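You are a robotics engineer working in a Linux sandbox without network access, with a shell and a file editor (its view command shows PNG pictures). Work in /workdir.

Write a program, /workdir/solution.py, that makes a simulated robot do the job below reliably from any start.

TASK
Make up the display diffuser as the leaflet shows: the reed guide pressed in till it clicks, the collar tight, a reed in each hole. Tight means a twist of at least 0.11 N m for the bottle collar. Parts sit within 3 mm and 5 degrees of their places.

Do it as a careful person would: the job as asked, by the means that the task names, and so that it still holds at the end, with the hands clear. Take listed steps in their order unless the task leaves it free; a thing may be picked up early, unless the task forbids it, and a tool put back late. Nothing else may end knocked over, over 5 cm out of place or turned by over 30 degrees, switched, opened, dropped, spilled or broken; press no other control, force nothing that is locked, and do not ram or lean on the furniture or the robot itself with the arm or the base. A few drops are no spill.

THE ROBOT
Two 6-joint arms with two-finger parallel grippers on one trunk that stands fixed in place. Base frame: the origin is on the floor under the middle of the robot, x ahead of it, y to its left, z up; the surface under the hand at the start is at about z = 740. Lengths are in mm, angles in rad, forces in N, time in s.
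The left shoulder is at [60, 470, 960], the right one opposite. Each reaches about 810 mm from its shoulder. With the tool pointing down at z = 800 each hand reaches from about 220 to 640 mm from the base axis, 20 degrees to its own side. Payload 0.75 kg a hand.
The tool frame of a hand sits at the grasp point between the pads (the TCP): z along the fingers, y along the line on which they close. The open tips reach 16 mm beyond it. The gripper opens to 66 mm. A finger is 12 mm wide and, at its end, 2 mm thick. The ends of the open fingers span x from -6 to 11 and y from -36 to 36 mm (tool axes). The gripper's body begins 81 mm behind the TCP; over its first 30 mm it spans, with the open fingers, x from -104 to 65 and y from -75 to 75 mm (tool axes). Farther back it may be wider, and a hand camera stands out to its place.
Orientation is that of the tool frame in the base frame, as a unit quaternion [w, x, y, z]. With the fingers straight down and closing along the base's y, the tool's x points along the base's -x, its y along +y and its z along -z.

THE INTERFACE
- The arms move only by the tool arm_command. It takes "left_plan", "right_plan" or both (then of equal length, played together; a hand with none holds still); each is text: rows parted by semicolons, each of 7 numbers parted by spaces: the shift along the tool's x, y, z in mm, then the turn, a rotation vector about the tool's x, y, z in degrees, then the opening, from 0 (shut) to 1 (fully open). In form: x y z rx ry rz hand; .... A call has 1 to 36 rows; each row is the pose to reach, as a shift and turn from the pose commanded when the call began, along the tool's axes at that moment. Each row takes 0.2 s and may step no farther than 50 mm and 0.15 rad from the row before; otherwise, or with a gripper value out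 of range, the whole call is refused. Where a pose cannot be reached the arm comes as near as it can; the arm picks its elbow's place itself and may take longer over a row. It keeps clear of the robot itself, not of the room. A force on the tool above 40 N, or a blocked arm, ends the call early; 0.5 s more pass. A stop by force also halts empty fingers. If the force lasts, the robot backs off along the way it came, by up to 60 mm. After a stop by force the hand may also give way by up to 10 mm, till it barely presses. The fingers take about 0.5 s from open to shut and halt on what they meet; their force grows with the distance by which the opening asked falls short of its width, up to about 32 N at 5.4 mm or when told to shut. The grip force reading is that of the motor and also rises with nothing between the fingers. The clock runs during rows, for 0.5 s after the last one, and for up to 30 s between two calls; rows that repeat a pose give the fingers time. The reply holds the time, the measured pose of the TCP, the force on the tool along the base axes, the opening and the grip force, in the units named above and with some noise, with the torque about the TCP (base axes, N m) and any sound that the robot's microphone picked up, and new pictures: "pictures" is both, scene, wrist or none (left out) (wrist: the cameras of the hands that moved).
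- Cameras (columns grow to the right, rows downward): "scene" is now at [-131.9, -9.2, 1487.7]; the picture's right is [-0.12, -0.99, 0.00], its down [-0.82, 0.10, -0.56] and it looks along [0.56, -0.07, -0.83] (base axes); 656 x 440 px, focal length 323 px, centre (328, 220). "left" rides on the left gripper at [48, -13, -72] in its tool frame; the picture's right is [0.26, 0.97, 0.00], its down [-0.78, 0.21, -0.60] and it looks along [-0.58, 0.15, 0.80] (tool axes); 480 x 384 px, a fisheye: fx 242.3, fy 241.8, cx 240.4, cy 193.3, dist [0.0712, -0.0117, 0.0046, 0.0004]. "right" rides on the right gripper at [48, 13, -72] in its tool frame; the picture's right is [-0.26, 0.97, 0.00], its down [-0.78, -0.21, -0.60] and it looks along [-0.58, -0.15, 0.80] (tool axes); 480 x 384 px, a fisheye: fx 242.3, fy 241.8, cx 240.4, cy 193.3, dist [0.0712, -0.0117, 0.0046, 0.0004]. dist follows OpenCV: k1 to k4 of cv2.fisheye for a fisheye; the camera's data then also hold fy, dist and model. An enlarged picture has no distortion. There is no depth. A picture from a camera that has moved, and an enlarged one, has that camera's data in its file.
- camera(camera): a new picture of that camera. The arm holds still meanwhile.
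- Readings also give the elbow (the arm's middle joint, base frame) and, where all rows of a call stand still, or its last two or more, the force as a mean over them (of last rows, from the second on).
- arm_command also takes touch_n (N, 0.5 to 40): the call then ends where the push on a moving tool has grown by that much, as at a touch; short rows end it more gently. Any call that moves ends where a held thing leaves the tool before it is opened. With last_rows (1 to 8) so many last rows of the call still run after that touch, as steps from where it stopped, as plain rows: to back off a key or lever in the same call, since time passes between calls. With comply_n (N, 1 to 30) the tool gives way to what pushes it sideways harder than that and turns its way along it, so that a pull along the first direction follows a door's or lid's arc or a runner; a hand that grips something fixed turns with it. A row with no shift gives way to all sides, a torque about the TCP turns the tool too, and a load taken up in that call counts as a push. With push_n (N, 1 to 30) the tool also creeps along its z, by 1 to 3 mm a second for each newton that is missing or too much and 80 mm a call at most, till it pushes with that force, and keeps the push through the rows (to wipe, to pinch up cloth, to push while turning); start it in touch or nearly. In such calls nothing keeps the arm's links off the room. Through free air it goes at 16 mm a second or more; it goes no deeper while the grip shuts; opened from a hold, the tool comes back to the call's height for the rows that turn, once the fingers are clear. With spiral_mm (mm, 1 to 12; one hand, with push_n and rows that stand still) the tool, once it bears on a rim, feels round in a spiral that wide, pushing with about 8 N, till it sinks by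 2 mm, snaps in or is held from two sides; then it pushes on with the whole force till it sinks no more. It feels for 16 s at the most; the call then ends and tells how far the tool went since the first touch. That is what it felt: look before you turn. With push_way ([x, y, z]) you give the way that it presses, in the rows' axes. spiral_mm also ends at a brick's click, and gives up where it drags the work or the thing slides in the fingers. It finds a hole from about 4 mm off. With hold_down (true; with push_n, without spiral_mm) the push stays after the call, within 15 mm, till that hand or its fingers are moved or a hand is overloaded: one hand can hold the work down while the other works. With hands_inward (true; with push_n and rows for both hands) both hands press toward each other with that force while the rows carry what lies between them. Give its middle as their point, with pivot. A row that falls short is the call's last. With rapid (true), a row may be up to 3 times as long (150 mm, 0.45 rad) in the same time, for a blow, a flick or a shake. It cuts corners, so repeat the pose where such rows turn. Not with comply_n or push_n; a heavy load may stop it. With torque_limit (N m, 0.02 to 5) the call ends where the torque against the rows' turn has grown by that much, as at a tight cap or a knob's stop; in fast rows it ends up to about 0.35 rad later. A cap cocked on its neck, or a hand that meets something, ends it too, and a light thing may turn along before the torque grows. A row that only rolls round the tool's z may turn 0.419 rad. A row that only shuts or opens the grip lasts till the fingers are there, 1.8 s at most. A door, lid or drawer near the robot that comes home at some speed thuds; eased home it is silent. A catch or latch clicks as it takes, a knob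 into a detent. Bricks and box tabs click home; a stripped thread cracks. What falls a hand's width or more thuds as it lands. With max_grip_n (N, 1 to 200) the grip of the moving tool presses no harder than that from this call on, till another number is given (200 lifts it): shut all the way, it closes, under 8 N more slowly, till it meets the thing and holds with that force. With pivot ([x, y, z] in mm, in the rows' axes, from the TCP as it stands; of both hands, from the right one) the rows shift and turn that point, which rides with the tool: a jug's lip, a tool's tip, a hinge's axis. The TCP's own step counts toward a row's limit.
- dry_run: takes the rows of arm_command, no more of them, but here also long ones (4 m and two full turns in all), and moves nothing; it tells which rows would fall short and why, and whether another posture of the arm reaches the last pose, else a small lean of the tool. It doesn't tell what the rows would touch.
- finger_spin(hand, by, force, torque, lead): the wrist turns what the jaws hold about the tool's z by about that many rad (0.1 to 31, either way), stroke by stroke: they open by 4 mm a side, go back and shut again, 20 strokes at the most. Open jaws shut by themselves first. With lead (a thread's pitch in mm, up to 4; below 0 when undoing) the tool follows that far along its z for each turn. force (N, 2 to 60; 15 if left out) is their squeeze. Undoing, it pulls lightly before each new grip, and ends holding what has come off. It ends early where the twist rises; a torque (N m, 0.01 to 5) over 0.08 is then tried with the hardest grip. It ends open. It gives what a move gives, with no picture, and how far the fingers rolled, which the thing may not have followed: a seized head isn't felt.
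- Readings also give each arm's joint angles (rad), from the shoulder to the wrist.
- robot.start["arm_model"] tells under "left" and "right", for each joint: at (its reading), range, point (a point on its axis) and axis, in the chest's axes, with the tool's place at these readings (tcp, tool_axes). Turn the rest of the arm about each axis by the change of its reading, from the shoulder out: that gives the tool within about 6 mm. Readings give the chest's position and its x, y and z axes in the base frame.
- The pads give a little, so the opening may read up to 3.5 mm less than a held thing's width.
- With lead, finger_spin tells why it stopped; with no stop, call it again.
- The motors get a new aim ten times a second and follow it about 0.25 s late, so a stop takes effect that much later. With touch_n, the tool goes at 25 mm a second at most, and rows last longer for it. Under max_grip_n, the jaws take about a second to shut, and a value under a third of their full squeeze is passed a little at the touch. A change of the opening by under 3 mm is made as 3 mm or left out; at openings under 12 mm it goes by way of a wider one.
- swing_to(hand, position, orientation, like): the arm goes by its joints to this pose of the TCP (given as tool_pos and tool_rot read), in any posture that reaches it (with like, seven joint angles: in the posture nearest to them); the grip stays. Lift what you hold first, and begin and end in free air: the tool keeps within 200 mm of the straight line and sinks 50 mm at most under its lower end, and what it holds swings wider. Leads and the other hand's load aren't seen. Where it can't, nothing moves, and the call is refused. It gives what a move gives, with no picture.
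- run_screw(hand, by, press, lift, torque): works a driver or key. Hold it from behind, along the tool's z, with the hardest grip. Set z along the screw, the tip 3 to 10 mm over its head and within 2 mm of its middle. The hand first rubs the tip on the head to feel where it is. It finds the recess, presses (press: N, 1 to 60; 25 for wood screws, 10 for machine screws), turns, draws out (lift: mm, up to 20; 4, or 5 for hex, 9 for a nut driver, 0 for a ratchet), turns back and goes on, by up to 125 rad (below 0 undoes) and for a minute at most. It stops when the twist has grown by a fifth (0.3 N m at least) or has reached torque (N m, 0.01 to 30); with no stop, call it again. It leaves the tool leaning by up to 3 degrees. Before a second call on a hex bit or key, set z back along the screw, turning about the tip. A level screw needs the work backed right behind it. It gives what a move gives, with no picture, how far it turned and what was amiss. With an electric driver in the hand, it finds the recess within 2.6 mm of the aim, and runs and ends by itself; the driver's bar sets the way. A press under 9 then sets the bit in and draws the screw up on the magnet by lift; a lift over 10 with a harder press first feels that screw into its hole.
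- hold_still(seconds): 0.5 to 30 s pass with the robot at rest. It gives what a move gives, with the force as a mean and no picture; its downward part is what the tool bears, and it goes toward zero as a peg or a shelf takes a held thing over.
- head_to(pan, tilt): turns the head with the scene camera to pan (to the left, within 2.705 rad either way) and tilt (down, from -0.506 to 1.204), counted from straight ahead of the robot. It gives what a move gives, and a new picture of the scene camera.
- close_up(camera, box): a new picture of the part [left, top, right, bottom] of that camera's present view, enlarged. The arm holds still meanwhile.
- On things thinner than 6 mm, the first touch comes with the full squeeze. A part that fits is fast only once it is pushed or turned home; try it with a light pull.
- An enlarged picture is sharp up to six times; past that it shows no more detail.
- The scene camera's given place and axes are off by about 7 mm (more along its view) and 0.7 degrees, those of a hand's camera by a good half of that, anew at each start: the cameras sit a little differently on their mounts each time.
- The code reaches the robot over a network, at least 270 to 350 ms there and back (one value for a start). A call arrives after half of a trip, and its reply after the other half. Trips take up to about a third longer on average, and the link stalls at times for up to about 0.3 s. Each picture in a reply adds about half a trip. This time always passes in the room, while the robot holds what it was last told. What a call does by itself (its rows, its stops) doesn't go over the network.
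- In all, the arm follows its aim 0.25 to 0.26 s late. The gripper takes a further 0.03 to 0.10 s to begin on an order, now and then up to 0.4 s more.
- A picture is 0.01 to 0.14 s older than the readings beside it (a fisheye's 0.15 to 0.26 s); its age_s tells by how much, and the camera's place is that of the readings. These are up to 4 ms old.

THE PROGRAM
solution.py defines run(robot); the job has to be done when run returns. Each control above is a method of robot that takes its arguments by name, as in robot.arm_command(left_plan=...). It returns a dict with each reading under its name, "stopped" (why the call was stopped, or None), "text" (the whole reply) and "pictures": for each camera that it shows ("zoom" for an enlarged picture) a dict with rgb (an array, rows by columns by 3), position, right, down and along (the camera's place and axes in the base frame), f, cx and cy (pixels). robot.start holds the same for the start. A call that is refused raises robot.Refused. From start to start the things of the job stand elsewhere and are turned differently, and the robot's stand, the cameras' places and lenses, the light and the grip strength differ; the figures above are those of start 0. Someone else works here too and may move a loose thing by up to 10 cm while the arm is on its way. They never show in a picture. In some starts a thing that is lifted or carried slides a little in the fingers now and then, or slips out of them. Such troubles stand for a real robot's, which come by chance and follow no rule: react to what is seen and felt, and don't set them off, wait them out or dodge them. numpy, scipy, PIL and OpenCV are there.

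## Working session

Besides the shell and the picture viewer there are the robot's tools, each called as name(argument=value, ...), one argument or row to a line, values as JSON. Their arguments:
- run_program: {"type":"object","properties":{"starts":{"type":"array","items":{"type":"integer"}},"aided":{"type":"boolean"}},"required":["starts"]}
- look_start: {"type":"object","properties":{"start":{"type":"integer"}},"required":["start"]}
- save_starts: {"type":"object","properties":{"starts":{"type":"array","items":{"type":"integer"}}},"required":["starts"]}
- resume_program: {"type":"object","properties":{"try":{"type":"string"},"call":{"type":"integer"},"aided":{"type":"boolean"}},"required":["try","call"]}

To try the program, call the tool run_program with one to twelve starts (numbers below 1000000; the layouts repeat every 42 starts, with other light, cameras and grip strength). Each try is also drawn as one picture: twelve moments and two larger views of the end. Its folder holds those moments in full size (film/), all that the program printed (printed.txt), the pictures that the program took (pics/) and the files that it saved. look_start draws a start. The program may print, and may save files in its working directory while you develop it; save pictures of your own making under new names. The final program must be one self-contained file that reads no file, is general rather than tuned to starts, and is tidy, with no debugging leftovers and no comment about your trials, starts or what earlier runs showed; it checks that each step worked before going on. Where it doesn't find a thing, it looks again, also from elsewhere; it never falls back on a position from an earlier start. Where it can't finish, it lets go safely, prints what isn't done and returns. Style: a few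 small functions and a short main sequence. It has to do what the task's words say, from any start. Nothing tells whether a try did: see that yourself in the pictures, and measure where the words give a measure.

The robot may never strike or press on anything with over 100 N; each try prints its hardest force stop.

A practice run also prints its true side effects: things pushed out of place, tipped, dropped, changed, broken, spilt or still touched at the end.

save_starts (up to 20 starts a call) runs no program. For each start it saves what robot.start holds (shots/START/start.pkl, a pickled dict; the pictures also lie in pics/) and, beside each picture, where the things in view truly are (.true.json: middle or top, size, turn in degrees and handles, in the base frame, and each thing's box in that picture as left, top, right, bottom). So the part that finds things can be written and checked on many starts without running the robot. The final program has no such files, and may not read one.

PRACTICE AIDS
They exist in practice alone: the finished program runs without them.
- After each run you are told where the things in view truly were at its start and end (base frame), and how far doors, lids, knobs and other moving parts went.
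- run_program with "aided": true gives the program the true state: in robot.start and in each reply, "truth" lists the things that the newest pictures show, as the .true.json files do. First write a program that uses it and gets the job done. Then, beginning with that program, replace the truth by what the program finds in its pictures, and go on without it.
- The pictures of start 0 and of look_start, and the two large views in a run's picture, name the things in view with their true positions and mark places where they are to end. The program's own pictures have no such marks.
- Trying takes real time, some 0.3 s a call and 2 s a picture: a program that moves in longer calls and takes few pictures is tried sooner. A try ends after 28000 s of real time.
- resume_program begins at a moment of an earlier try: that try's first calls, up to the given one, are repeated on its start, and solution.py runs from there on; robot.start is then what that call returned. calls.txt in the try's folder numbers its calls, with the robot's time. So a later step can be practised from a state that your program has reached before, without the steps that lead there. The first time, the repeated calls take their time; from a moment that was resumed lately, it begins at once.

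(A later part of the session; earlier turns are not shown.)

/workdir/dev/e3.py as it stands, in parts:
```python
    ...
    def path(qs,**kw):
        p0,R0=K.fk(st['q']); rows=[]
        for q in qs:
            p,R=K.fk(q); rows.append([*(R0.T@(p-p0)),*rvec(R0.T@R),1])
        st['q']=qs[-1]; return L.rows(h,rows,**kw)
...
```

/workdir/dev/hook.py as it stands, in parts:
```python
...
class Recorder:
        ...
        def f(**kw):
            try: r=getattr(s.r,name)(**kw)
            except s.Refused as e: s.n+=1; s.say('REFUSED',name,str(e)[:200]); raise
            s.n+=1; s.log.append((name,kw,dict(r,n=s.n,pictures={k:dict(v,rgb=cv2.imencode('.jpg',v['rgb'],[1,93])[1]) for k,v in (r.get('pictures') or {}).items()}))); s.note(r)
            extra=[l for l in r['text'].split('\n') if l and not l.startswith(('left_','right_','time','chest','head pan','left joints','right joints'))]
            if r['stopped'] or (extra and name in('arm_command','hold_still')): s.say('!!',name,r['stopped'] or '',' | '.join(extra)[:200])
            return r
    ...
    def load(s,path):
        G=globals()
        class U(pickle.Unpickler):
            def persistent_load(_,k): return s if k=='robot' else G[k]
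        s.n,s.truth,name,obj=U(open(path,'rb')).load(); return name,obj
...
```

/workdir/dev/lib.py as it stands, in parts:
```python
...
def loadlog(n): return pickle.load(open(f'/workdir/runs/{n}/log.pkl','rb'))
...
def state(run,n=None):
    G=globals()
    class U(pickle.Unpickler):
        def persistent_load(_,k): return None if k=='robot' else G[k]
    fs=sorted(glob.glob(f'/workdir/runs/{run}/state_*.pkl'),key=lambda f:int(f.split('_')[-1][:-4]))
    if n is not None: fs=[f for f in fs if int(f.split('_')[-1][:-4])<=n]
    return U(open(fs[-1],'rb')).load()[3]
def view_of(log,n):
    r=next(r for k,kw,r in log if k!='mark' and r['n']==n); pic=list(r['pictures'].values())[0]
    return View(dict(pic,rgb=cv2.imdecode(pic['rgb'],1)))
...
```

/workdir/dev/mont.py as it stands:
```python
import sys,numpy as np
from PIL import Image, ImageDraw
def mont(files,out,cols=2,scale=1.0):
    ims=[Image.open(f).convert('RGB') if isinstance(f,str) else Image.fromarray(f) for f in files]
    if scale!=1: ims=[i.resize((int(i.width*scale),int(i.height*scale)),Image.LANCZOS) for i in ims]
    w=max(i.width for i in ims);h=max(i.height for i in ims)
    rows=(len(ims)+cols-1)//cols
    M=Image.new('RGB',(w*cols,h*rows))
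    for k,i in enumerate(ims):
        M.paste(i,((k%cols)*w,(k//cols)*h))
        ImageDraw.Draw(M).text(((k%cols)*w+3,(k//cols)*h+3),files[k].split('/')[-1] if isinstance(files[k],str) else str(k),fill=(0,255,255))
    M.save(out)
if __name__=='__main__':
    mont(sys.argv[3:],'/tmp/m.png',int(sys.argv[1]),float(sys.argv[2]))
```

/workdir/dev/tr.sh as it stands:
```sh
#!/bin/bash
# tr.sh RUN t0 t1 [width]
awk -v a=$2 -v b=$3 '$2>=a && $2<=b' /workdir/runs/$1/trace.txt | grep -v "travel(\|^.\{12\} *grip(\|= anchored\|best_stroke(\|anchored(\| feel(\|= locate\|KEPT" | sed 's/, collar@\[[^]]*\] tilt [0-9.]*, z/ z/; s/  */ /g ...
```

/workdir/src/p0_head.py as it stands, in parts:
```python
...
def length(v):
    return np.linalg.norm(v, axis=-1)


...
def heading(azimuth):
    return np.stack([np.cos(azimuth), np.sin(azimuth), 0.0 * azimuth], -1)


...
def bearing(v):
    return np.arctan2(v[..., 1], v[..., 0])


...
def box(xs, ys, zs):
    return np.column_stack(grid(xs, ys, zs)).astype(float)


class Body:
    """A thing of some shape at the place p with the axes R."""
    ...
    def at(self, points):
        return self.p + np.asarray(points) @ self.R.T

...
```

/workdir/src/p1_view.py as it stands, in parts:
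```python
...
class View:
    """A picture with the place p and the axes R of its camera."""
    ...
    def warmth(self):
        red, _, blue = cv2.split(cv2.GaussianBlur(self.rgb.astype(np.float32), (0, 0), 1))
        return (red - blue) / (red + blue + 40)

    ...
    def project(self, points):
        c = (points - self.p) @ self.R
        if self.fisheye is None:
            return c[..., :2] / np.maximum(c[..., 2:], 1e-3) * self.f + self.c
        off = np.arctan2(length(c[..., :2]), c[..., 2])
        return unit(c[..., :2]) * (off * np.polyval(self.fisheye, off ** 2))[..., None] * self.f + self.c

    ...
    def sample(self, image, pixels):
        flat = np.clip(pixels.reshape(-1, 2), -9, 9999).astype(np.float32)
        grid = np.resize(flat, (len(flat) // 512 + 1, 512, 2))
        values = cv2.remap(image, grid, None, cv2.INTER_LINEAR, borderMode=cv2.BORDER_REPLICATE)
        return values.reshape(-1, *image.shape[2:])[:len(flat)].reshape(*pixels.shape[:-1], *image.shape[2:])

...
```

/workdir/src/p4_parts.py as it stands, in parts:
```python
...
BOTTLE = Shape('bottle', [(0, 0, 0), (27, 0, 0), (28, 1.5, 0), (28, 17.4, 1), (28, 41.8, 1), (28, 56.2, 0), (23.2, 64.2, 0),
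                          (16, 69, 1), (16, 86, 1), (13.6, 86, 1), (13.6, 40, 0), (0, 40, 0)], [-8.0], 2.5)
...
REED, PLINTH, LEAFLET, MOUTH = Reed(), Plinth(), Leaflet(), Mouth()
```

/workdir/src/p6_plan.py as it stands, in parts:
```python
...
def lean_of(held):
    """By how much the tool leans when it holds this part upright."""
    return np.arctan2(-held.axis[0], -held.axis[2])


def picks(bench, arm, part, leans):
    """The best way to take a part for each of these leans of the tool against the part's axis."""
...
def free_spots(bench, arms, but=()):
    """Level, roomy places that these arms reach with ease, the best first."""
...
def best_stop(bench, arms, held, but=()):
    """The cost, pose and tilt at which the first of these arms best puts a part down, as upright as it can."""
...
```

View /tmp/m.png

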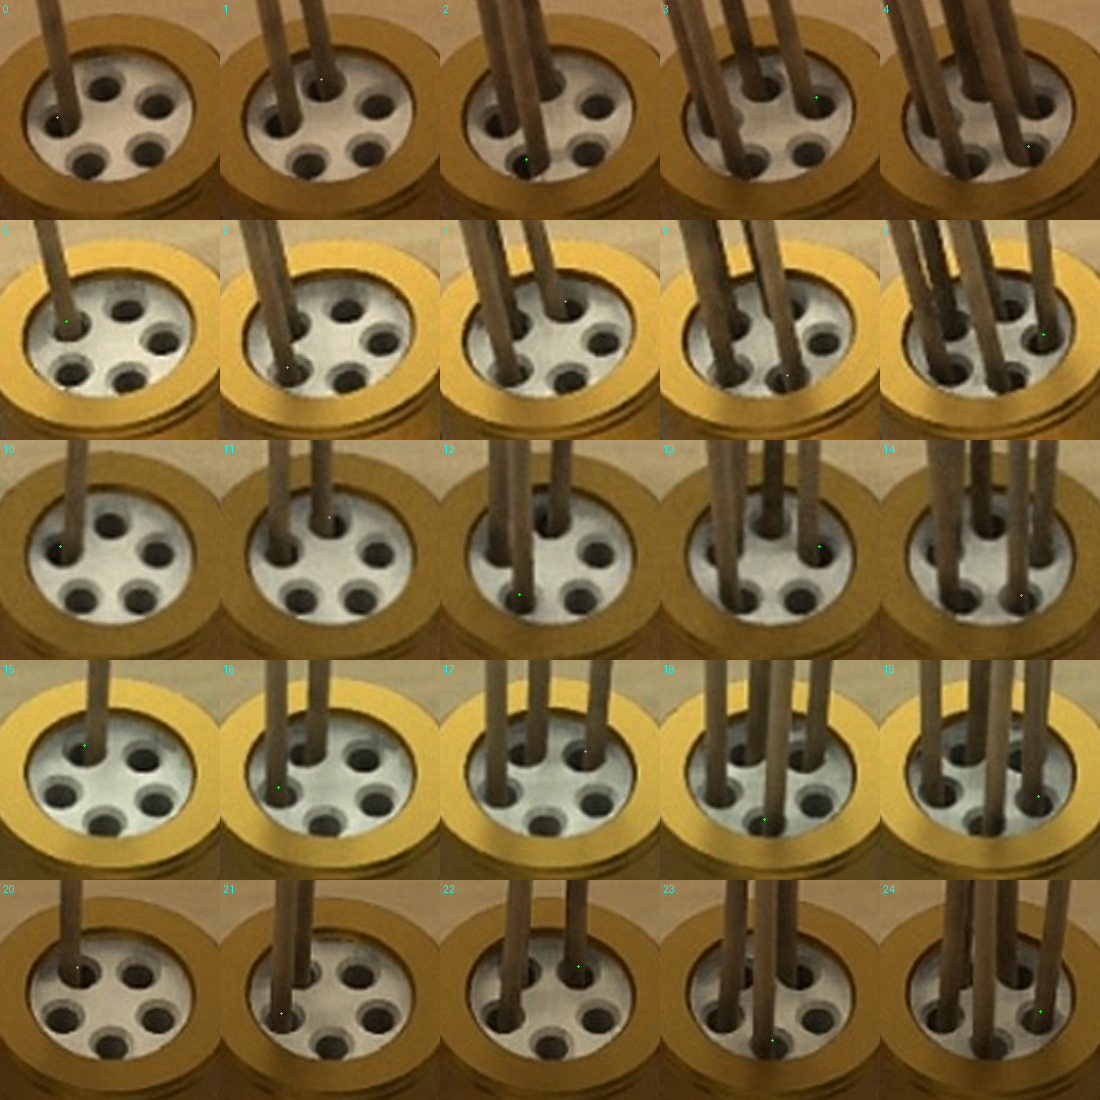

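```bash
cd /workdir; cat > dev/t51.py <<'E'
from lib import *
D=pickle.load(open('/tmp/holes.pkl','rb'))
def shade(view,mouth,hole,r,span):
    blue=cv2.GaussianBlur(np.float32(view.rgb[...,2]),(0,0),1)
    away=bearing(mouth.p-view.p)
    rim=mouth.at(hole)+r*heading(away+np.linspace(-span,span,13))
    face=mouth.at(box(range(-12,13),range(-12,13),0)); face=face[length(face-mouth.p)<12]
    return view.sample(blue,view.project(rim)).min()/np.percentile(view.sample(blue,view.project(face)),90)
for r,span in ((3.0,.6),(3.4,.6),(3.8,.6),(3.4,.4),(3.8,.4),(4.2,.4)):
  pos,neg=[],[]
  for s,k,V,p,R,h in D:
    v=View.__new__(View); v.__dict__=V[0]; m=Body(MOUTH,p,R)
    for j in range(5): (pos if j<k else neg).append(shade(v,m,h[j],r,span))
  print(r,span,'filled',np.sort(pos)[-6:],'empty',np.sort(neg)[:6])
E
cd dev; python3 t51.py
```

```text
3.0 0.6 filled [0.27 0.28 0.28 0.3  0.3  0.32] empty [0.42 0.45 0.46 0.47 0.48 0.48]
3.4 0.6 filled [0.27 0.28 0.29 0.29 0.29 0.33] empty [0.41 0.44 0.44 0.45 0.46 0.46]
3.8 0.6 filled [0.26 0.27 0.28 0.28 0.29 0.33] empty [0.39 0.41 0.41 0.41 0.44 0.44]
3.4 0.4 filled [0.29 0.29 0.3  0.3  0.33 0.38] empty [0.41 0.44 0.44 0.45 0.46 0.47]
3.8 0.4 filled [0.28 0.28 0.28 0.3  0.33 0.34] empty [0.39 0.41 0.41 0.41 0.44 0.44]
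4.2 0.4 filled [0.27 0.28 0.29 0.3  0.31 0.34] empty [0.35 0.36 0.37 0.38 0.39 0.4 ]
```

```bash
cd /workdir; cat > dev/t51.py <<'E'
from lib import *
D=pickle.load(open('/tmp/holes.pkl','rb'))
def feats(view,mouth,hole,r,span):
    rgb=cv2.GaussianBlur(np.float32(view.rgb),(0,0),1)+4
    away=bearing(mouth.p-view.p)
    rim=mouth.at(hole)+r*heading(away+np.linspace(-span,span,13))
    a=view.sample(rgb,view.project(rim)); f=view.sample(rgb,view.project(mouth.at(box((-1,0,1),(-1,0,1),0))))
    face=mouth.at(box(range(-12,13),range(-12,13),0)); face=view.sample(rgb,view.project(face[length(face-mouth.p)<12])); f=np.percentile(face,90,axis=0)
    w=view.sample(view.warmth(),view.project(rim))
    return [-np.log(a[:,2].min()/f[2]), np.log(a[:,0]/a[:,2]).max()-np.log(f[0]/f[2]), (np.log(a[:,0]/a[:,2])-np.log(f[0]/f[2])-np.log(a[:,2]/f[2])).max(), w.max(), w.max()-(f[0]-f[2])/(f[0]+f[2]+32)]
for r,span in ((2.6,.7),(3.0,.6),(3.4,.6)):
  pos,neg=[],[]
  for s,k,V,p,R,h in D:
    v=View.__new__(View); v.__dict__=V[0]; m=Body(MOUTH,p,R)
    for j in range(5): (pos if j<k else neg).append(feats(v,m,h[j],r,span))
  pos,neg=np.array(pos),np.array(neg)
  for i in range(5): print(r,span,i,'filled',np.sort(pos[:,i])[:5],'med %.2f'%np.median(pos[:,i]),'empty',np.sort(neg[:,i])[-5:],'med %.2f'%np.median(neg[:,i]))
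E
cd dev; python3 t51.py
```

```text
2.6 0.7 0 filled [1.1  1.11 1.15 1.19 1.21] med 1.55 empty [0.7  0.71 0.71 0.76 0.83] med 0.44
2.6 0.7 1 filled [0.38 0.41 0.42 0.42 0.44] med 0.55 empty [0.08 0.09 0.09 0.09 0.1 ] med 0.06
2.6 0.7 2 filled [1.53 1.61 1.63 1.66 1.66] med 2.10 empty [0.74 0.75 0.75 0.84 0.88] med 0.49
2.6 0.7 3 filled [0.21 0.22 0.22 0.22 0.22] med 0.29 empty [0.18 0.18 0.18 0.18 0.18] med 0.14
2.6 0.7 4 filled [0.12 0.12 0.13 0.13 0.13] med 0.17 empty [0.03 0.03 0.03 0.03 0.04] med 0.02
3.0 0.6 0 filled [1.08 1.12 1.13 1.19 1.2 ] med 1.52 empty [0.71 0.73 0.75 0.77 0.84] med 0.31
3.0 0.6 1 filled [0.38 0.41 0.42 0.43 0.44] med 0.55 empty [0.08 0.08 0.09 0.09 0.09] med 0.04
3.0 0.6 2 filled [1.5  1.59 1.64 1.66 1.67] med 2.07 empty [0.77 0.77 0.81 0.87 0.89] med 0.36
3.0 0.6 3 filled [0.21 0.22 0.22 0.22 0.23] med 0.29 empty [0.17 0.17 0.17 0.18 0.18] med 0.13
3.0 0.6 4 filled [0.12 0.13 0.13 0.13 0.14] med 0.18 empty [0.03 0.03 0.03 0.03 0.03] med 0.02
3.4 0.6 0 filled [1.07 1.15 1.17 1.18 1.2 ] med 1.53 empty [0.76 0.76 0.8  0.8  0.85] med 0.19
3.4 0.6 1 filled [0.41 0.42 0.45 0.45 0.46] med 0.56 empty [0.1  0.11 0.11 0.12 0.12] med 0.03
3.4 0.6 2 filled [1.57 1.58 1.64 1.7  1.72] med 2.07 empty [0.84 0.85 0.9  0.91 0.92] med 0.21
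3.4 0.6 3 filled [0.22 0.22 0.22 0.22 0.23] med 0.29 empty [0.16 0.17 0.17 0.17 0.18] med 0.13
3.4 0.6 4 filled [0.13 0.13 0.14 0.14 0.14] med 0.18 empty [0.03 0.04 0.04 0.04 0.04] med 0.01
```

```bash
cd /workdir; dev/tr.sh 028_start0 1283 1375 250; echo; dev/tr.sh 028_start8 1546 1630 250;echo; dev/tr.sh 028_start14 1522 1610 250; grep -h "fit take 1 reed@" runs/028_start*/trace.txt | awk '{for(i=1;i<=NF;i++) if($i~/^m[0-9-]/) printf "%s/%s/%s ",$i,$(i+1),$(i+2)}'
```

```text
 694 1284.0 fit misplacement 1 holes@[388.5 70.6 850.5] tilt 0.0 m4.0 s0.68 n192 d [-0. -0.1 -0. ]
 694 1284.0 fit misplacement 1 plinth@[389.5 70.5 755.8] tilt 0.1 m1.0 s1.00 n29 d [ 0.7 0.1 -0.2] TRUE [389.0, 71.0, 761.0] tilt 0 yaw -91.0
 694 1284.0 fit misplacement 1 holes@[388.5 70. 850.5] tilt 0.0 m2.1 s0.62 n180 d [ 0. -0.6 -0. ]
 694 1284.0 fit standing_reed 2 reed@[381.3 72.7 860.5] tilt 3.2 m2.1 s0.54 n97 d [ 1.2 -2.6 0.1]
 694 1284.0 = standing_reed reed@[381.3 72.7 860.5] tilt 3.2 m2.1 s0.54 n97
 694 1284.0 STEP add_reed
 695 1284.0 fit find_plinth 1 plinth@[389.2 71.2 756. ] tilt 0.1 m3.9 s0.70 n162 d [ 0.3 0.8 -0. ] TRUE [389.0, 71.0, 761.0] tilt 0 yaw -91.0
 695 1284.0 take_reed(right, left)
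 695 1284.0 take(pick(right cost 0.8 lean 90 grip 92.0), reed@[ 424.9 -138. 762.5] tilt 90.0, left)
 702 1303.0 fit take 1 reed@[ 421.2 -147.6 762.5] tilt 90.0 m2.5 s0.49 n97 d [-3.7 -9.6 0. ]
 702 1303.0 xx take Setback the reed is no longer where it was
 702 1303.0 xx take_reed Setback the reed is no longer where it was
 702 1303.0 PRINT Setback: the reed is no longer where it was
 702 1303.0 recover()
 713 1329.3 fit find_plinth 1 plinth@[389.2 71.3 756. ] tilt 0.1 m4.1 s0.69 n164 d [ 0. 0. -0.]
 713 1329.3 find_reeds()
 716 1329.3 reeds_in([]) -> [reed@[ 402. -143. 762.5] tilt 90.0 m0.9 s0.00 n0, reed@[ 423.9 -138. 762.5] tilt 90.0 m0.9 s0.00 n0, reed@[ 397.6 -257.2 750.5] tilt 90.0 m0.8 s0.00 n0, reed@[385.5 357.2 750.5] tilt 90.0 m0.5 s0.00 n0, reed@[ 519.3 -166.
 716 1329.3 take_reed(right, left)
 716 1329.3 take(pick(right cost 0.8 lean 90 grip 92.0), reed@[ 402. -143. 762.5] tilt 90.0, left)
 722 1350.7 fit take 1 reed@[ 399.3 -139.8 762.5] tilt 90.0 m2.3 s0.56 n85 d [-2.7 3.2 0. ]
 722 1350.7 clasp(right, reed@[ 399.3 -139.8 762.5] tilt 90.0 m2.3 s0.56 n85, reed@[87. 0. 11.] tilt 90.0, z[ 0. -0. -1.])
 726 1358.3 poise right tries 2 miss [0.12 1.11 1.35] F [-0.5 0.3 1.3] q [0.6 0.51 1.84 0.05 0.77 2.15]
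 730 1362.8 went [-0.4 -0.21 -6. ] F [0.6 0.5 0.9] w 18.2
 733 1367.3 watch(left)

 844 1546.3 fit misplacement 1 holes@[335.9 -34. 850.5] tilt 0.0 m4.3 s0.76 n192 d [ 0. 0. -0.]
 844 1546.3 fit misplacement 1 plinth@[336.6 -34. 755.8] tilt 0.1 m1.0 s1.00 n27 d [ 1.1 -0.4 -0.2] TRUE [337.0, -33.0, 761.0] tilt 0 yaw -91.0
 844 1546.3 fit misplacement 1 holes@[335.9 -34. 850.5] tilt 0.0 m1.9 s0.62 n112 d [ 0. 0. -0.]
 844 1546.3 fit standing_reed 2 reed@[341.4 -41.9 860.5] tilt 2.6 m3.7 s0.62 n118 d [ 3.1 -0.8 0. ]
 844 1546.3 = standing_reed reed@[341.4 -41.9 860.5] tilt 2.6 m3.7 s0.62 n118
 844 1546.3 STEP add_reed
 845 1546.3 fit find_plinth 1 plinth@[336.2 -33.8 756. ] tilt 0.1 m3.6 s0.78 n136 d [ 0.8 -0.2 -0. ] TRUE [337.0, -33.0, 761.0] tilt 0 yaw -91.0
 845 1546.3 take_reed(right, left)
 845 1546.3 take(pick(right cost 0.4 lean 90 grip 92.0), reed@[ 284.9 -244.2 762.5] tilt 90.0, left)
 852 1564.0 fit take 1 reed@[ 283.2 -250.4 762.5] tilt 90.0 m2.0 s0.47 n83 d [-1.7 -6.2 0. ]
 852 1564.0 xx take Setback the reed is no longer where it was
 852 1564.0 xx take_reed Setback the reed is no longer where it was
 852 1564.0 PRINT Setback: the reed is no longer where it was
 852 1564.0 recover()
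 862 1589.4 fit find_plinth 1 plinth@[336.2 -33.8 756. ] tilt 0.1 m3.3 s0.73 n143 d [ 0. 0. -0.] TRUE [337.0, -33.0, 761.0] tilt 0 yaw -91.0
 862 1589.4 find_reeds()
 865 1589.4 reeds_in([]) -> [reed@[ 284.9 -244.2 762.5] tilt 90.0 m1.0 s0.00 n0, reed@[ 339.1 -358.1 750.5] tilt 90.0 m0.8 s0.00 n0, reed@[ 223.3 -260.2 741.5] tilt 90.0 m0.7 s0.00 n0, reed@[345.2 255.4 750.5] tilt 90.0 m0.7 s0.00 n0, reed@[224.3 160
 865 1589.4 take_reed(right, left)
 865 1589.4 take(pick(right cost 0.4 lean 90 grip 92.0), reed@[ 284.9 -244.2 762.5] tilt 90.0, left)
 871 1609.7 fit take 1 reed@[ 283.1 -250.5 762.5] tilt 90.0 m2.0 s0.50 n82 d [-1.7 -6.3 0. ]
 871 1609.7 clasp(right, reed@[ 283.1 -250.5 762.5] tilt 90.0 m2.0 s0.50 n82, reed@[ 88. -13. 11.] tilt 90.0, z[ 0. -0. -1.])
 877 1622.1 poise right tries 4 miss [-0.85 0.11 -1.25] F [-0.1 -0.6 1.2] q [ 0.53 0.2 2.46 -0.02 0.48 2.22]
 881 1626.4 went [-0.59 -0.28 -5.46] F [-0.3 -0.5 1.5] w 18.4

 858 1522.7 fit misplacement 1 holes@[482.6 75.8 850.5] tilt 0.0 m2.5 s0.78 n125 d [-0. 0. 0.]
 858 1522.7 fit misplacement 1 plinth@[483.9 76.1 756.1] tilt 0.2 m1.0 s0.90 n31 d [1.6 0.1 0.1] TRUE [484.0, 74.0, 761.0] tilt 0 yaw -91.0
 858 1522.7 fit misplacement 1 holes@[480.9 75.6 850.5] tilt 0.0 m2.5 s0.61 n145 d [-1.7 -0.2 -0. ]
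 858 1522.7 fit standing_reed 2 reed@[475.8 75.2 860.5] tilt 3.9 m1.2 s0.70 n54 d [ 2.4 -0.7 0. ]
 858 1522.7 = standing_reed reed@[475.8 75.2 860.5] tilt 3.9 m1.2 s0.70 n54
 858 1522.7 STEP add_reed
 859 1522.7 fit find_plinth 1 plinth@[483.2 75.6 756. ] tilt 0.2 m3.6 s0.66 n159 d [ 1. -0.4 -0. ] TRUE [484.0, 74.0, 761.0] tilt 0 yaw -91.0
 859 1522.7 take_reed(right, left)
 859 1522.7 take(pick(right cost 0.3 lean 90 grip 92.0), reed@[ 501.3 -136.6 762.5] tilt 90.0, left)
 866 1540.5 fit take 1 reed@[ 501.1 -139.2 762.5] tilt 90.0 m2.4 s0.49 n90 d [-0.2 -2.6 0. ]
 866 1540.5 xx take Setback the reed is no longer where it was
 866 1540.5 xx take_reed Setback the reed is no longer where it was
 866 1540.5 PRINT Setback: the reed is no longer where it was
 866 1540.5 recover()
 877 1567.4 fit find_plinth 1 plinth@[483.2 75.6 756. ] tilt 0.2 m3.7 s0.67 n159 d [ 0. 0. -0.]
 877 1567.4 find_reeds()
 880 1567.4 reeds_in([]) -> [reed@[ 500.3 -140.5 762.5] tilt 90.0 m0.9 s0.00 n0, reed@[ 480.3 -255.6 750.5] tilt 90.0 m0.8 s0.00 n0, reed@[473.2 358.7 750.5] tilt 90.0 m0.5 s0.00 n0, reed@[430.9 28.2 774.6] tilt 90.0 m0.4 s0.00 n0, reed@[ 617.8 -173.
 880 1567.4 take_reed(right, left)
 880 1567.4 take(pick(right cost 0.3 lean 90 grip 92.0), reed@[ 500.3 -140.5 762.5] tilt 90.0, left)
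 886 1588.6 fit take 1 reed@[ 500.1 -138.9 762.5] tilt 90.0 m2.3 s0.55 n86 d [-0.2 1.6 0. ]
 886 1588.6 clasp(right, reed@[ 500.1 -138.9 762.5] tilt 90.0 m2.3 s0.55 n86, reed@[102. -3. 11.] tilt 90.0, z[ 0. -0. -1.])
 892 1599.7 poise right tries 4 miss [-0.69 -0.46 -0.27] F [1.4 0.8 0.8] q [ 0.53 0.77 1.37 -0.09 1.03 2.07]
 896 1603.8 went [-0.04 -0.08 -5.79] F [-0.6 0.4 1.8] w 18.2
 899 1608.2 watch(left)
m2.5/s0.56/n86 m2.4/s0.56/n85 m2.6/s0.56/n90 m2.5/s0.49/n97 m2.3/s0.56/n85 m2.5/s0.56/n89 m2.3/s0.67/n81 m2.2/s0.58/n79 m1.7/s0.65/n72 m1.8/s0.69/n70 m2.2/s0.61/n79 m2.3/s0.61/n83 m2.4/s0.53/n88 m2.3/s0.56/n85 m2.3/s0.52/n85 m2.2/s0.52/n83 m2.4/s0.56/n89 m2.3/s0.73/n85 m2.4/s0.77/n87 m2.4/s0.70/n87 m2.2/s0.72/n82 m2.3/s0.64/n83 m2.5/s0.54/n91 m2.4/s0.57/n86 m2.4/s0.53/n86 m2.3/s0.52/n85 m2.4/s0.49/n90 m2.3/s0.55/n86 m2.4/s0.54/n85 m2.4/s0.55/n87 m2.4/s0.55/n83 m2.5/s0.54/n90 m2.5/s0.52/n88 m2.2/s0.54/n79 m2.2/s0.53/n81 m2.2/s0.56/n79 m0.7/s0.13/n77 m0.4/s0.35/n74 m0.4/s0.36/n73 m0.9/s0.19/n74 m1.4/s0.17/n82 m2.4/s0.56/n85 m2.4/s0.69/n86 m2.3/s0.62/n81 m2.3/s0.59/n85 m2.3/s0.57/n82 m2.1/s0.59/n75 m2.3/s0.58/n77 m2.2/s0.57/n76 m2.2/s0.58/n76 m2.3/s0.57/n82 m2.3/s0.52/n81 m2.2/s0.59/n80 m2.3/s0.55/n84 m2.1/s0.55/n74 m2.1/s0.52/n73 m2.2/s0.56/n79 m2.0/s0.55/n75 m2.0/s0.47/n83 m2.0/s0.50/n82 
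```

```bash
cd /workdir; python3 - <<'E'
import glob,cv2,numpy as np
fs=[sorted(glob.glob('runs/028_start%s/f%04d_*.jpg'%k))[-1] for k in ((0,702),(8,852),(14,866),(19,970))]
ims=[cv2.imread(f) for f in fs]
import sys; sys.path.insert(0,'dev')
from lib import *
raw=[view_of(loadlog('028_start%d'%s),n).rgb[...,::-1] for s,n in ((0,702),(8,852),(14,866),(19,970))]
tiles=[view_of(loadlog('028_start%d'%s),n).rgb[...,::-1] for s,n in ((8,863),(8,864))]
cv2.imwrite('/tmp/m.png',np.vstack([np.hstack(ims),np.hstack(raw),cv2.resize(np.hstack(tiles),(1536,515))]))
E
```

```text
Traceback (most recent call last):
  File "<stdin>", line 8, in <module>
ValueError: all the input array dimensions except for the concatenation axis must match exactly, but along dimension 1, the array at index 0 has size 1536 and the array at index 1 has size 1920
```

View /tmp/m.png

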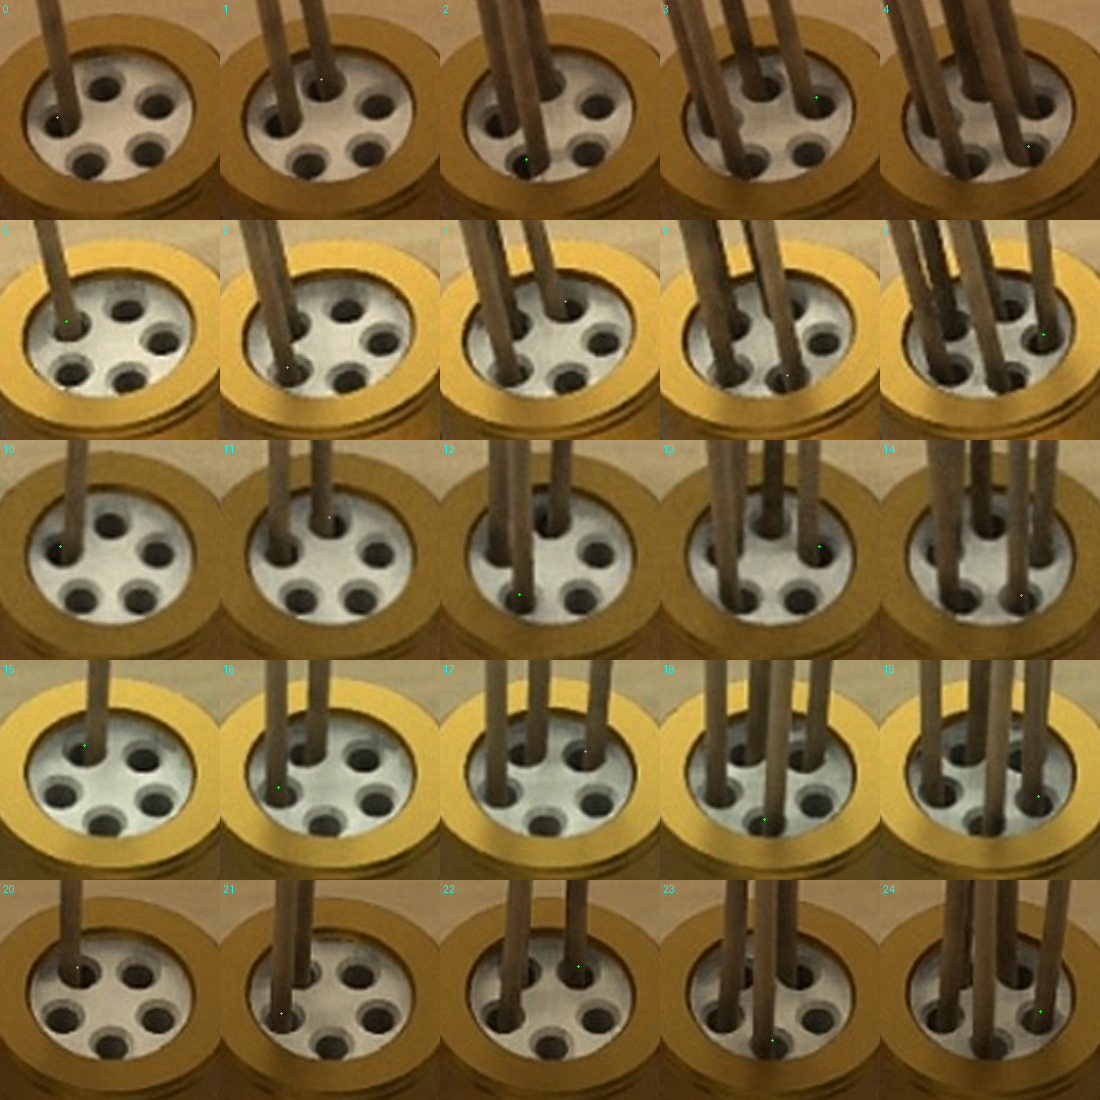

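```bash
cd /workdir; python3 - <<'E'
import glob,cv2,numpy as np
fs=[sorted(glob.glob('runs/028_start%s/f%04d_*.jpg'%k))[-1] for k in ((0,702),(8,852),(14,866))]
ims=[cv2.imread(f) for f in fs]
import sys; sys.path.insert(0,'dev')
from lib import *
raw=[view_of(loadlog('028_start%d'%s),n).rgb[...,::-1] for s,n in ((0,702),(8,852),(14,866))]
tiles=[view_of(loadlog('028_start%d'%s),n).rgb[...,::-1] for s,n in ((8,863),(8,864))]
W=np.hstack(ims).shape[1]
cv2.imwrite('/tmp/m.png',np.vstack([np.hstack(ims),cv2.resize(np.hstack(raw),(W,384)),cv2.resize(np.hstack(tiles),(W,int(W*440/1312)))]))
E
```

```text
(no output)
```

View /tmp/m.png

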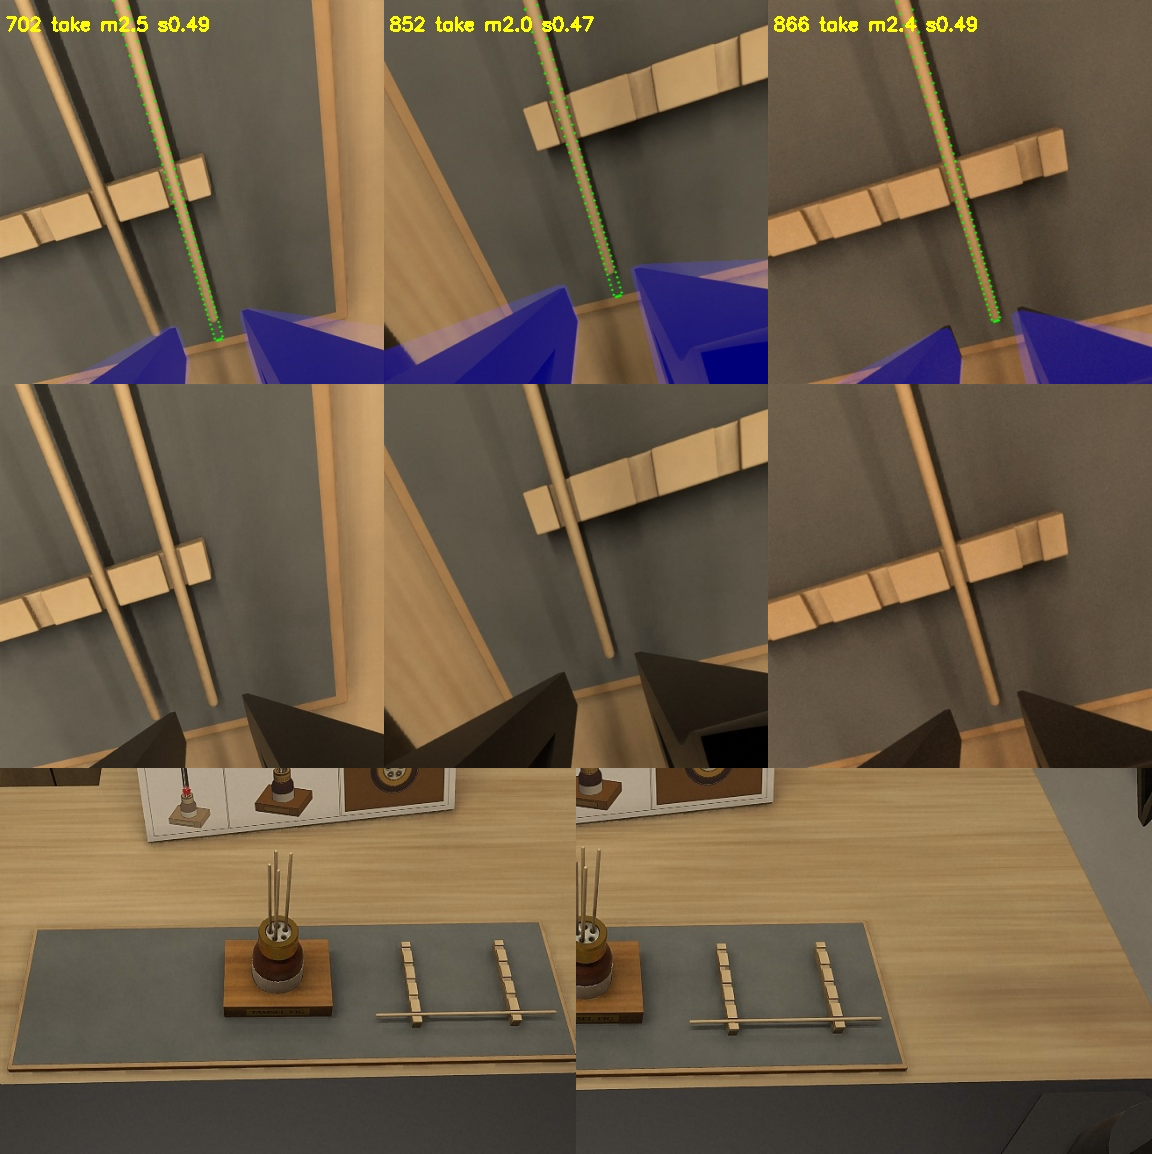

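```bash
cd /workdir; dev/tr.sh 028_start5 60 420 190 | grep -v "poise\|went" | head -50
```

```text
 49 107.2 calibrate(right)
 96 225.6 STEP survey
 97 225.6 fit find_plinth 1 plinth@[ 390.2 -129.9 756. ] tilt 0.1 m6.0 s0.96 n173 d [ 0.2 0.1 -0. ] TRUE [390.0, -130.0, 761.0] tilt 0 yaw -90.0
 97 225.6 locate(bottle)
 104 238.8 guesses([], bottle, 10) -> [bottle@[ 545.6 -266.4 766.7] tilt 90.7 m3.7 s0.80 n138]
 104 238.8 inspect(bottle@[ 545.6 -266.4 766.7] tilt 90.7 m3.7 s0.80 n138)
 109 257.9 fit inspect 1 bottle@[ 546.6 -265.2 763.6] tilt 87.6 m3.6 s0.53 n145 d [ 1.1 1.3 -3.1] TRUE [544.0, -266.0, 768.0] tilt 90 yaw 97.0
 109 257.9 fit inspect 1 bottle@[ 544. -265.5 769.1] tilt 90.5 m3.8 s0.64 n143 d [-0. 0.3 -0.1] TRUE [544.0, -266.0, 768.0] tilt 90 yaw 97.0
 109 257.9 = inspect bottle@[ 544. -265.5 769.1] tilt 90.5 m3.8 s0.64 n143
 109 257.9 locate(reed guide)
 115 269.9 guesses([], reed guide, 10) -> [reed guide@[466.5 12.3 757.7] tilt 1.1 m2.7 s0.83 n84, reed guide@[496.5 83.5 756.7] tilt 148.3 m2.1 s0.51 n176]
 115 269.9 inspect(reed guide@[466.5 12.3 757.7] tilt 1.1 m2.7 s0.83 n84)
 121 288.0 fit inspect 1 reed guide@[466. 13.2 758.1] tilt 0.1 m4.8 s0.89 n76 d [-0.4 0.9 0.4] TRUE [467.0, 12.0, 756.0] tilt 0 yaw 110.0
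 121 288.0 fit inspect 1 reed guide@[466. 13.2 758.1] tilt 0.2 m4.8 s0.89 n76 d [-0. 0. 0.] TRUE [467.0, 12.0, 756.0] tilt 0 yaw 110.0
 121 288.0 fit inspect 1 collar@[461.8 18. 763.3] tilt 2.2 m0.9 s0.20 n192 d [-0.2 0.2 0.3] TRUE [482.0, 82.0, 759.0] tilt 23 yaw 159.0
 121 288.0 = inspect reed guide@[466. 13.2 758.1] tilt 0.2 m4.8 s0.89 n76
 121 288.0 locate(collar)
 128 303.8 guesses([], collar, 10) -> [collar@[481.5 82. 760.9] tilt 24.0 m4.0 s0.83 n150]
 128 303.8 inspect(collar@[481.5 82. 760.9] tilt 24.0 m4.0 s0.83 n150)
 134 321.8 fit inspect 1 collar@[481.8 82.3 760.4] tilt 23.3 m5.9 s0.78 n184 d [ 0.3 0.3 -0.5] TRUE [482.0, 82.0, 759.0] tilt 23 yaw 159.0
 134 321.8 fit inspect 1 reed guide@[495. 77.6 755.8] tilt 60.6 m2.7 s0.59 n81 d [0.1 0.1 0.7] TRUE [467.0, 12.0, 756.0] tilt 0 yaw 110.0
 134 321.8 fit inspect 1 collar@[481.7 82.3 760.5] tilt 23.4 m6.0 s0.79 n185 d [-0. 0. 0.] TRUE [482.0, 82.0, 759.0] tilt 23 yaw 159.0
 134 321.8 = inspect collar@[481.7 82.3 760.5] tilt 23.4 m6.0 s0.79 n185
 134 321.8 STEP seat_bottle
 135 321.8 fit find_plinth 1 plinth@[ 390.2 -129.9 756. ] tilt 0.1 m6.0 s0.96 n174 d [-0. -0. -0.] TRUE [390.0, -130.0, 761.0] tilt 0 yaw -90.0
 135 321.8 fetch(bottle, [ 384.2 -121.9 799. ], 0.75)
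 135 321.8 locate(bottle)
 135 321.8 take(pick(right cost 0.1 lean 90 grip -8.0), bottle@[ 544. -265.5 769.1] tilt 90.5 m3.8 s0.64 n143)
 145 352.2 fit take 1 bottle@[ 543.6 -265.6 769.6] tilt 90.4 m3.9 s0.65 n141 d [-0.4 -0.1 0.5] TRUE [544.0, -266.0, 768.0] tilt 90 yaw 97.0
 145 352.2 clasp(right, bottle@[ 543.6 -265.6 769.6] tilt 90.4 m3.9 s0.65 n141, bottle@[-1. -8. 11.] tilt 90.0, z[-0.01 -0. -1. ])
 155 366.3 check_grip(right)
 157 367.6 fit check_grip 1 bottle@[ 543.9 -267.3 806.1] tilt 91.7 m2.1 s0.54 n108 d [ 0.7 -1.5 -0.9] TRUE [544.0, -267.0, 805.0] tilt 91 yaw 97.0
 157 367.6 put_down(right, right)
 166 381.9 let_go(right)
 169 386.2 locate(bottle)
 169 386.2 inspect(bottle@[ 537.9 -450.3 769.4] tilt 90.4)
 173 391.4 fit inspect 1 bottle@[ 539.3 -454.5 764.4] tilt 88.2 m3.9 s0.51 n140 d [ 1.4 -4.1 -5. ] TRUE [537.0, -454.0, 768.0] tilt 90 yaw 75.0
 173 391.4 fit inspect 1 bottle@[ 539.3 -454.4 764.4] tilt 88.2 m3.6 s0.53 n142 d [ 2.1 -0.4 -4.7] TRUE [537.0, -454.0, 768.0] tilt 90 yaw 75.0
 179 401.2 guesses([], bottle, 10) -> [bottle@[ 536.8 -454.3 768.2] tilt 90.7 m3.3 s0.76 n134]
 179 401.2 inspect(bottle@[ 536.8 -454.3 768.2] tilt 90.7 m3.3 s0.76 n134)
 184 416.5 fit inspect 1 bottle@[ 539. -454. 764.8] tilt 88.3 m3.5 s0.48 n140 d [ 2.2 0.3 -3.4] TRUE [537.0, -454.0, 768.0] tilt 90 yaw 75.0
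 184 416.5 fit inspect 1 bottle@[ 536.9 -453.9 769.1] tilt 90.4 m3.7 s0.65 n142 d [-0. 0. 0.] TRUE [537.0, -454.0, 768.0] tilt 90 yaw 75.0
 184 416.5 = inspect bottle@[ 536.9 -453.9 769.1] tilt 90.4 m3.7 s0.65 n142
 184 416.5 take(pick(right cost 0.1 lean 90 grip -8.0), bottle@[ 536.9 -453.9 769.1] tilt 90.4 m3.7 s0.65 n142)
```

```bash
cd /workdir; cat > dev/t52.py <<'E'
from lib import *
B=state('028_start5'); 
fs=sorted(int(f.split('_')[-1][:-4]) for f in glob.glob('/workdir/runs/028_start5/state_*')); print(fs)
part=B.parts[BOTTLE]; print(part.p,part.axis,B.plinth.p)
for arm in B.arms:
    for pk in picks(B,arm,part,np.radians(np.arange(-175,181,5))):
        if abs(np.degrees(lean_of(pk.held)))<=90: print(arm.name,'lean %.0f cost %.1f'%(np.degrees(lean_of(pk.held)),pk.cost),[ '%.1f'%best_stop(B,[arm,a],pk.held,[part])[0] for a in B.arms])
print(free_spots(B,B.arms,[part]))
E
cd dev; python3 t52.py
```

```text
[96, 134]
[ 538.02 -257.48  769.07] [ 0.99  0.13 -0.01] [ 384.19 -121.93  756.  ]
right lean -90 cost 0.3 ['6.6', '6.5']
right lean -85 cost 0.4 ['6.7', '6.6']
right lean -80 cost 0.5 ['6.9', '6.7']
right lean -75 cost 2.5 ['7.0', '6.8']
right lean 75 cost 1.3 ['7.0', '6.8']
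right lean 80 cost 0.3 ['6.9', '6.7']
right lean 85 cost 0.1 ['6.7', '6.6']
[array([334.,  18., 749.]), array([234.,  -2., 740.]), array([234.,  58., 740.]), array([234., -62., 740.]), array([334.,  78., 749.])]
```

```bash
cd /workdir; dev/tr.sh 028_start2 430 735 175 | grep -v "locate\|misplacement" | head -60
```

```text
 177 436.1 poise left tries 2 miss [-0.13 0.01 1.15] F [ 0.2 -1. 1.5] q [-0.49 0.73 1.33 0.02 1.05 -0.04]
 181 440.4 went [-0.51 0.51 -6.95] F [-0.9 0.4 1.3] w 66.1
 184 445.5 check_grip(left)
 186 446.9 fit check_grip 1 bottle@[517.3 239.1 830.2] tilt 0.7 m4.4 s0.81 n164 d [0.6 0.2 0.4] TRUE [518.0, 238.0, 830.0] tilt 0 yaw 45.0
 186 446.9 put_down(left, right)
 190 457.0 poise left tries 1 miss [ 1.2 -1.43 2.89] F [ 1.1 -0.8 0.9] q [-1.04 0.8 1.21 0.02 1.09 0.02]
 197 464.5 went [-0.6 0.54 -7.16] F [-1.2 2.2 6.3] w 54.2
 197 464.5 let_go(left)
 200 469.4 inspect(bottle@[340.8 19.1 785.8] tilt 0.5)
 210 498.7 fit inspect 1 bottle@[340.9 21.4 784.1] tilt 0.6 m4.9 s0.80 n206 d [ 0.1 2.2 -1.7] TRUE [340.0, 20.0, 783.0] tilt 0 yaw 10.0
 210 498.7 fit inspect 1 bottle@[341. 21.3 784. ] tilt 0.6 m4.9 s0.78 n205 d [ 0.1 -0. 0. ] TRUE [340.0, 20.0, 783.0] tilt 0 yaw 10.0
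 210 498.7 = inspect bottle@[340.9 21.4 784.1] tilt 0.6 m4.9 s0.80 n206
 210 498.7 take(pick(right cost 0.3 lean 20 grip -8.0), bottle@[340.9 21.4 784.1] tilt 0.6 m4.9 s0.80 n206)
 215 509.4 fit take 1 bottle@[340.4 21.2 785.6] tilt 0.4 m5.7 s0.79 n202 d [-0.6 -0.2 1.5] TRUE [340.0, 20.0, 783.0] tilt 0 yaw 10.0
 215 509.4 clasp(right, bottle@[340.4 21.2 785.6] tilt 0.4 m5.7 s0.79 n202, bottle@[16.3 22. 3.5] tilt 160.0, z[ 0.16 0.29 -0.94])
 220 519.9 poise right tries 3 miss [-0.15 -0.49 -0.49] F [-3.9 -5.4 2.1] q [ 1.06 0.74 1.42 -0.02 0.64 -0.01]
 225 525.3 went [ 0.96 1.03 -6.66] F [-3.6 -4.6 1.4] w 66.1
 228 529.9 check_grip(right)
 230 531.2 fit check_grip 1 bottle@[333. 13. 823.5] tilt 0.1 m4.5 s0.76 n171 d [-1.1 2.4 1.2] TRUE [333.0, 12.0, 820.0] tilt 0 yaw 12.0
 230 531.2 = fetch right
 230 531.2 lower_into(right, plinth@[490.1 20.1 756. ] tilt 0.1, 17, 17, 13)
 236 542.7 fit lower_into 2 bottle@[487.7 15.3 831.5] tilt 0.5 m4.7 s0.74 n210 d [-0.2 0.1 0. ] TRUE [487.0, 15.0, 831.0] tilt 1 yaw -20.0
 237 546.4 poise right tries 1 miss [ 0.09 -0.37 -0.89] F [-2.9 -4.8 0.2] q [ 0.9 1.07 0.66 -0.16 1.09 0.41]
 240 548.4 fit lower_into 2 bottle@[490.3 19.8 819.5] tilt 0.1 m4.5 s0.76 n204 d [ 0. -0. -0.] TRUE [490.0, 20.0, 819.0] tilt 0 yaw -20.0
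 243 553.0 went [ 0.48 0.77 -1.29] F [-2.5 -3.2 0.7] w 54.4
 249 566.5 poise right tries 6 miss [ 0.31 -0.42 -0.48] F [-2.2 -2.7 0. ] q [ 0.9 1.07 0.66 -0.16 1.09 0.41]
 252 568.4 fit lower_into 2 bottle@[490.4 19.8 820.5] tilt 0.2 m4.6 s0.77 n202 d [ 0.1 -0.1 0. ] TRUE [490.0, 20.0, 820.0] tilt 0 yaw -20.0
 262 591.2 poise right tries 10 miss [2.25 1.66 4.29] F [-1. 0.2 0.6] q [ 0.9 1.05 0.67 -0.17 1.08 0.42]
 271 600.9 went [ 0.34 -0.12 -10.67] F [-2.4 -2.5 3.5] w 53.8
 281 622.3 poise right tries 10 miss [0.74 2.23 2.68] F [-0.1 -0.3 0.8] q [ 0.9 1.06 0.66 -0.16 1.09 0.41]
 284 624.2 fit lower_into 2 bottle@[489.9 20.8 823. ] tilt 0.2 m4.3 s0.72 n204 d [-0.2 0. -0.2] TRUE [490.0, 21.0, 822.0] tilt 0 yaw -17.0
 294 646.5 poise right tries 10 miss [-0.81 0.34 -1.22] F [-1.3 -2.1 -1. ] q [ 0.9 1.05 0.69 -0.16 1.07 0.41]
 297 648.4 fit lower_into 2 bottle@[487.6 18.4 819.2] tilt 0.6 m3.8 s0.65 n204 d [-0.1 0.1 0. ] TRUE [487.0, 18.0, 819.0] tilt 0 yaw -17.0
 301 658.5 poise right tries 4 miss [ 0.27 0.43 -0.26] F [ 3. 3.7 -0.2] q [ 0.9 1.05 0.7 -0.16 1.07 0.42]
 304 660.4 fit lower_into 2 bottle@[488.9 18.9 820.3] tilt 0.2 m4.5 s0.67 n204 d [ 0.2 -0.1 -0. ] TRUE [489.0, 19.0, 820.0] tilt 0 yaw -17.0
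 307 665.1 went [ 0.25 0.55 -0.71] F [0.5 0.5 0.9] w 53.6
 311 673.9 poise right tries 4 miss [ 0.16 -0.22 1.2 ] F [1.8 1.2 0. ] q [ 0.89 1.05 0.69 -0.16 1.07 0.42]
 314 675.8 fit lower_into 2 bottle@[489.1 17.9 821.7] tilt 0.4 m4.3 s0.74 n204 d [-0.1 -0. 0. ] TRUE [489.0, 18.0, 821.0] tilt 0 yaw -17.0
 319 687.8 poise right tries 5 miss [-0.02 0.43 0.73] F [1.5 1.9 0.1] q [ 0.9 1.05 0.68 -0.16 1.08 0.42]
 326 695.4 went [ 0.89 0.39 -4.79] F [0.8 2.2 8.5] w 53.5
 332 708.3 poise right tries 6 miss [ 0.69 -0.17 -0.48] F [2.8 2.8 0. ] q [ 0.9 1.05 0.7 -0.17 1.07 0.42]
 335 710.2 fit lower_into 2 bottle@[489.5 18.6 816.7] tilt 1.2 m5.3 s0.74 n209 d [ 0.3 0.1 -3.3] TRUE [489.0, 18.0, 816.0] tilt 1 yaw -16.0
 339 720.1 poise right tries 4 miss [-0.15 0.07 -0.22] F [2.7 3.2 0.6] q [ 0.9 1.08 0.63 -0.16 1.13 0.41]
 342 723.5 went [ 0.43 0.64 -1.12] F [ 1.1 -0.1 0.4] w 53.5
 345 730.2 poise right tries 3 miss [-0.07 -0.47 0.04] F [-1. -0.4 -0.3] q [ 0.89 1.08 0.62 -0.15 1.14 0.4 ]
 345 730.2 xx lower_into Setback the bottle does not go in
 345 730.2 PRINT Setback: the bottle does not go in
 345 730.2 recover()
 345 730.2 put_down(right, right)
```

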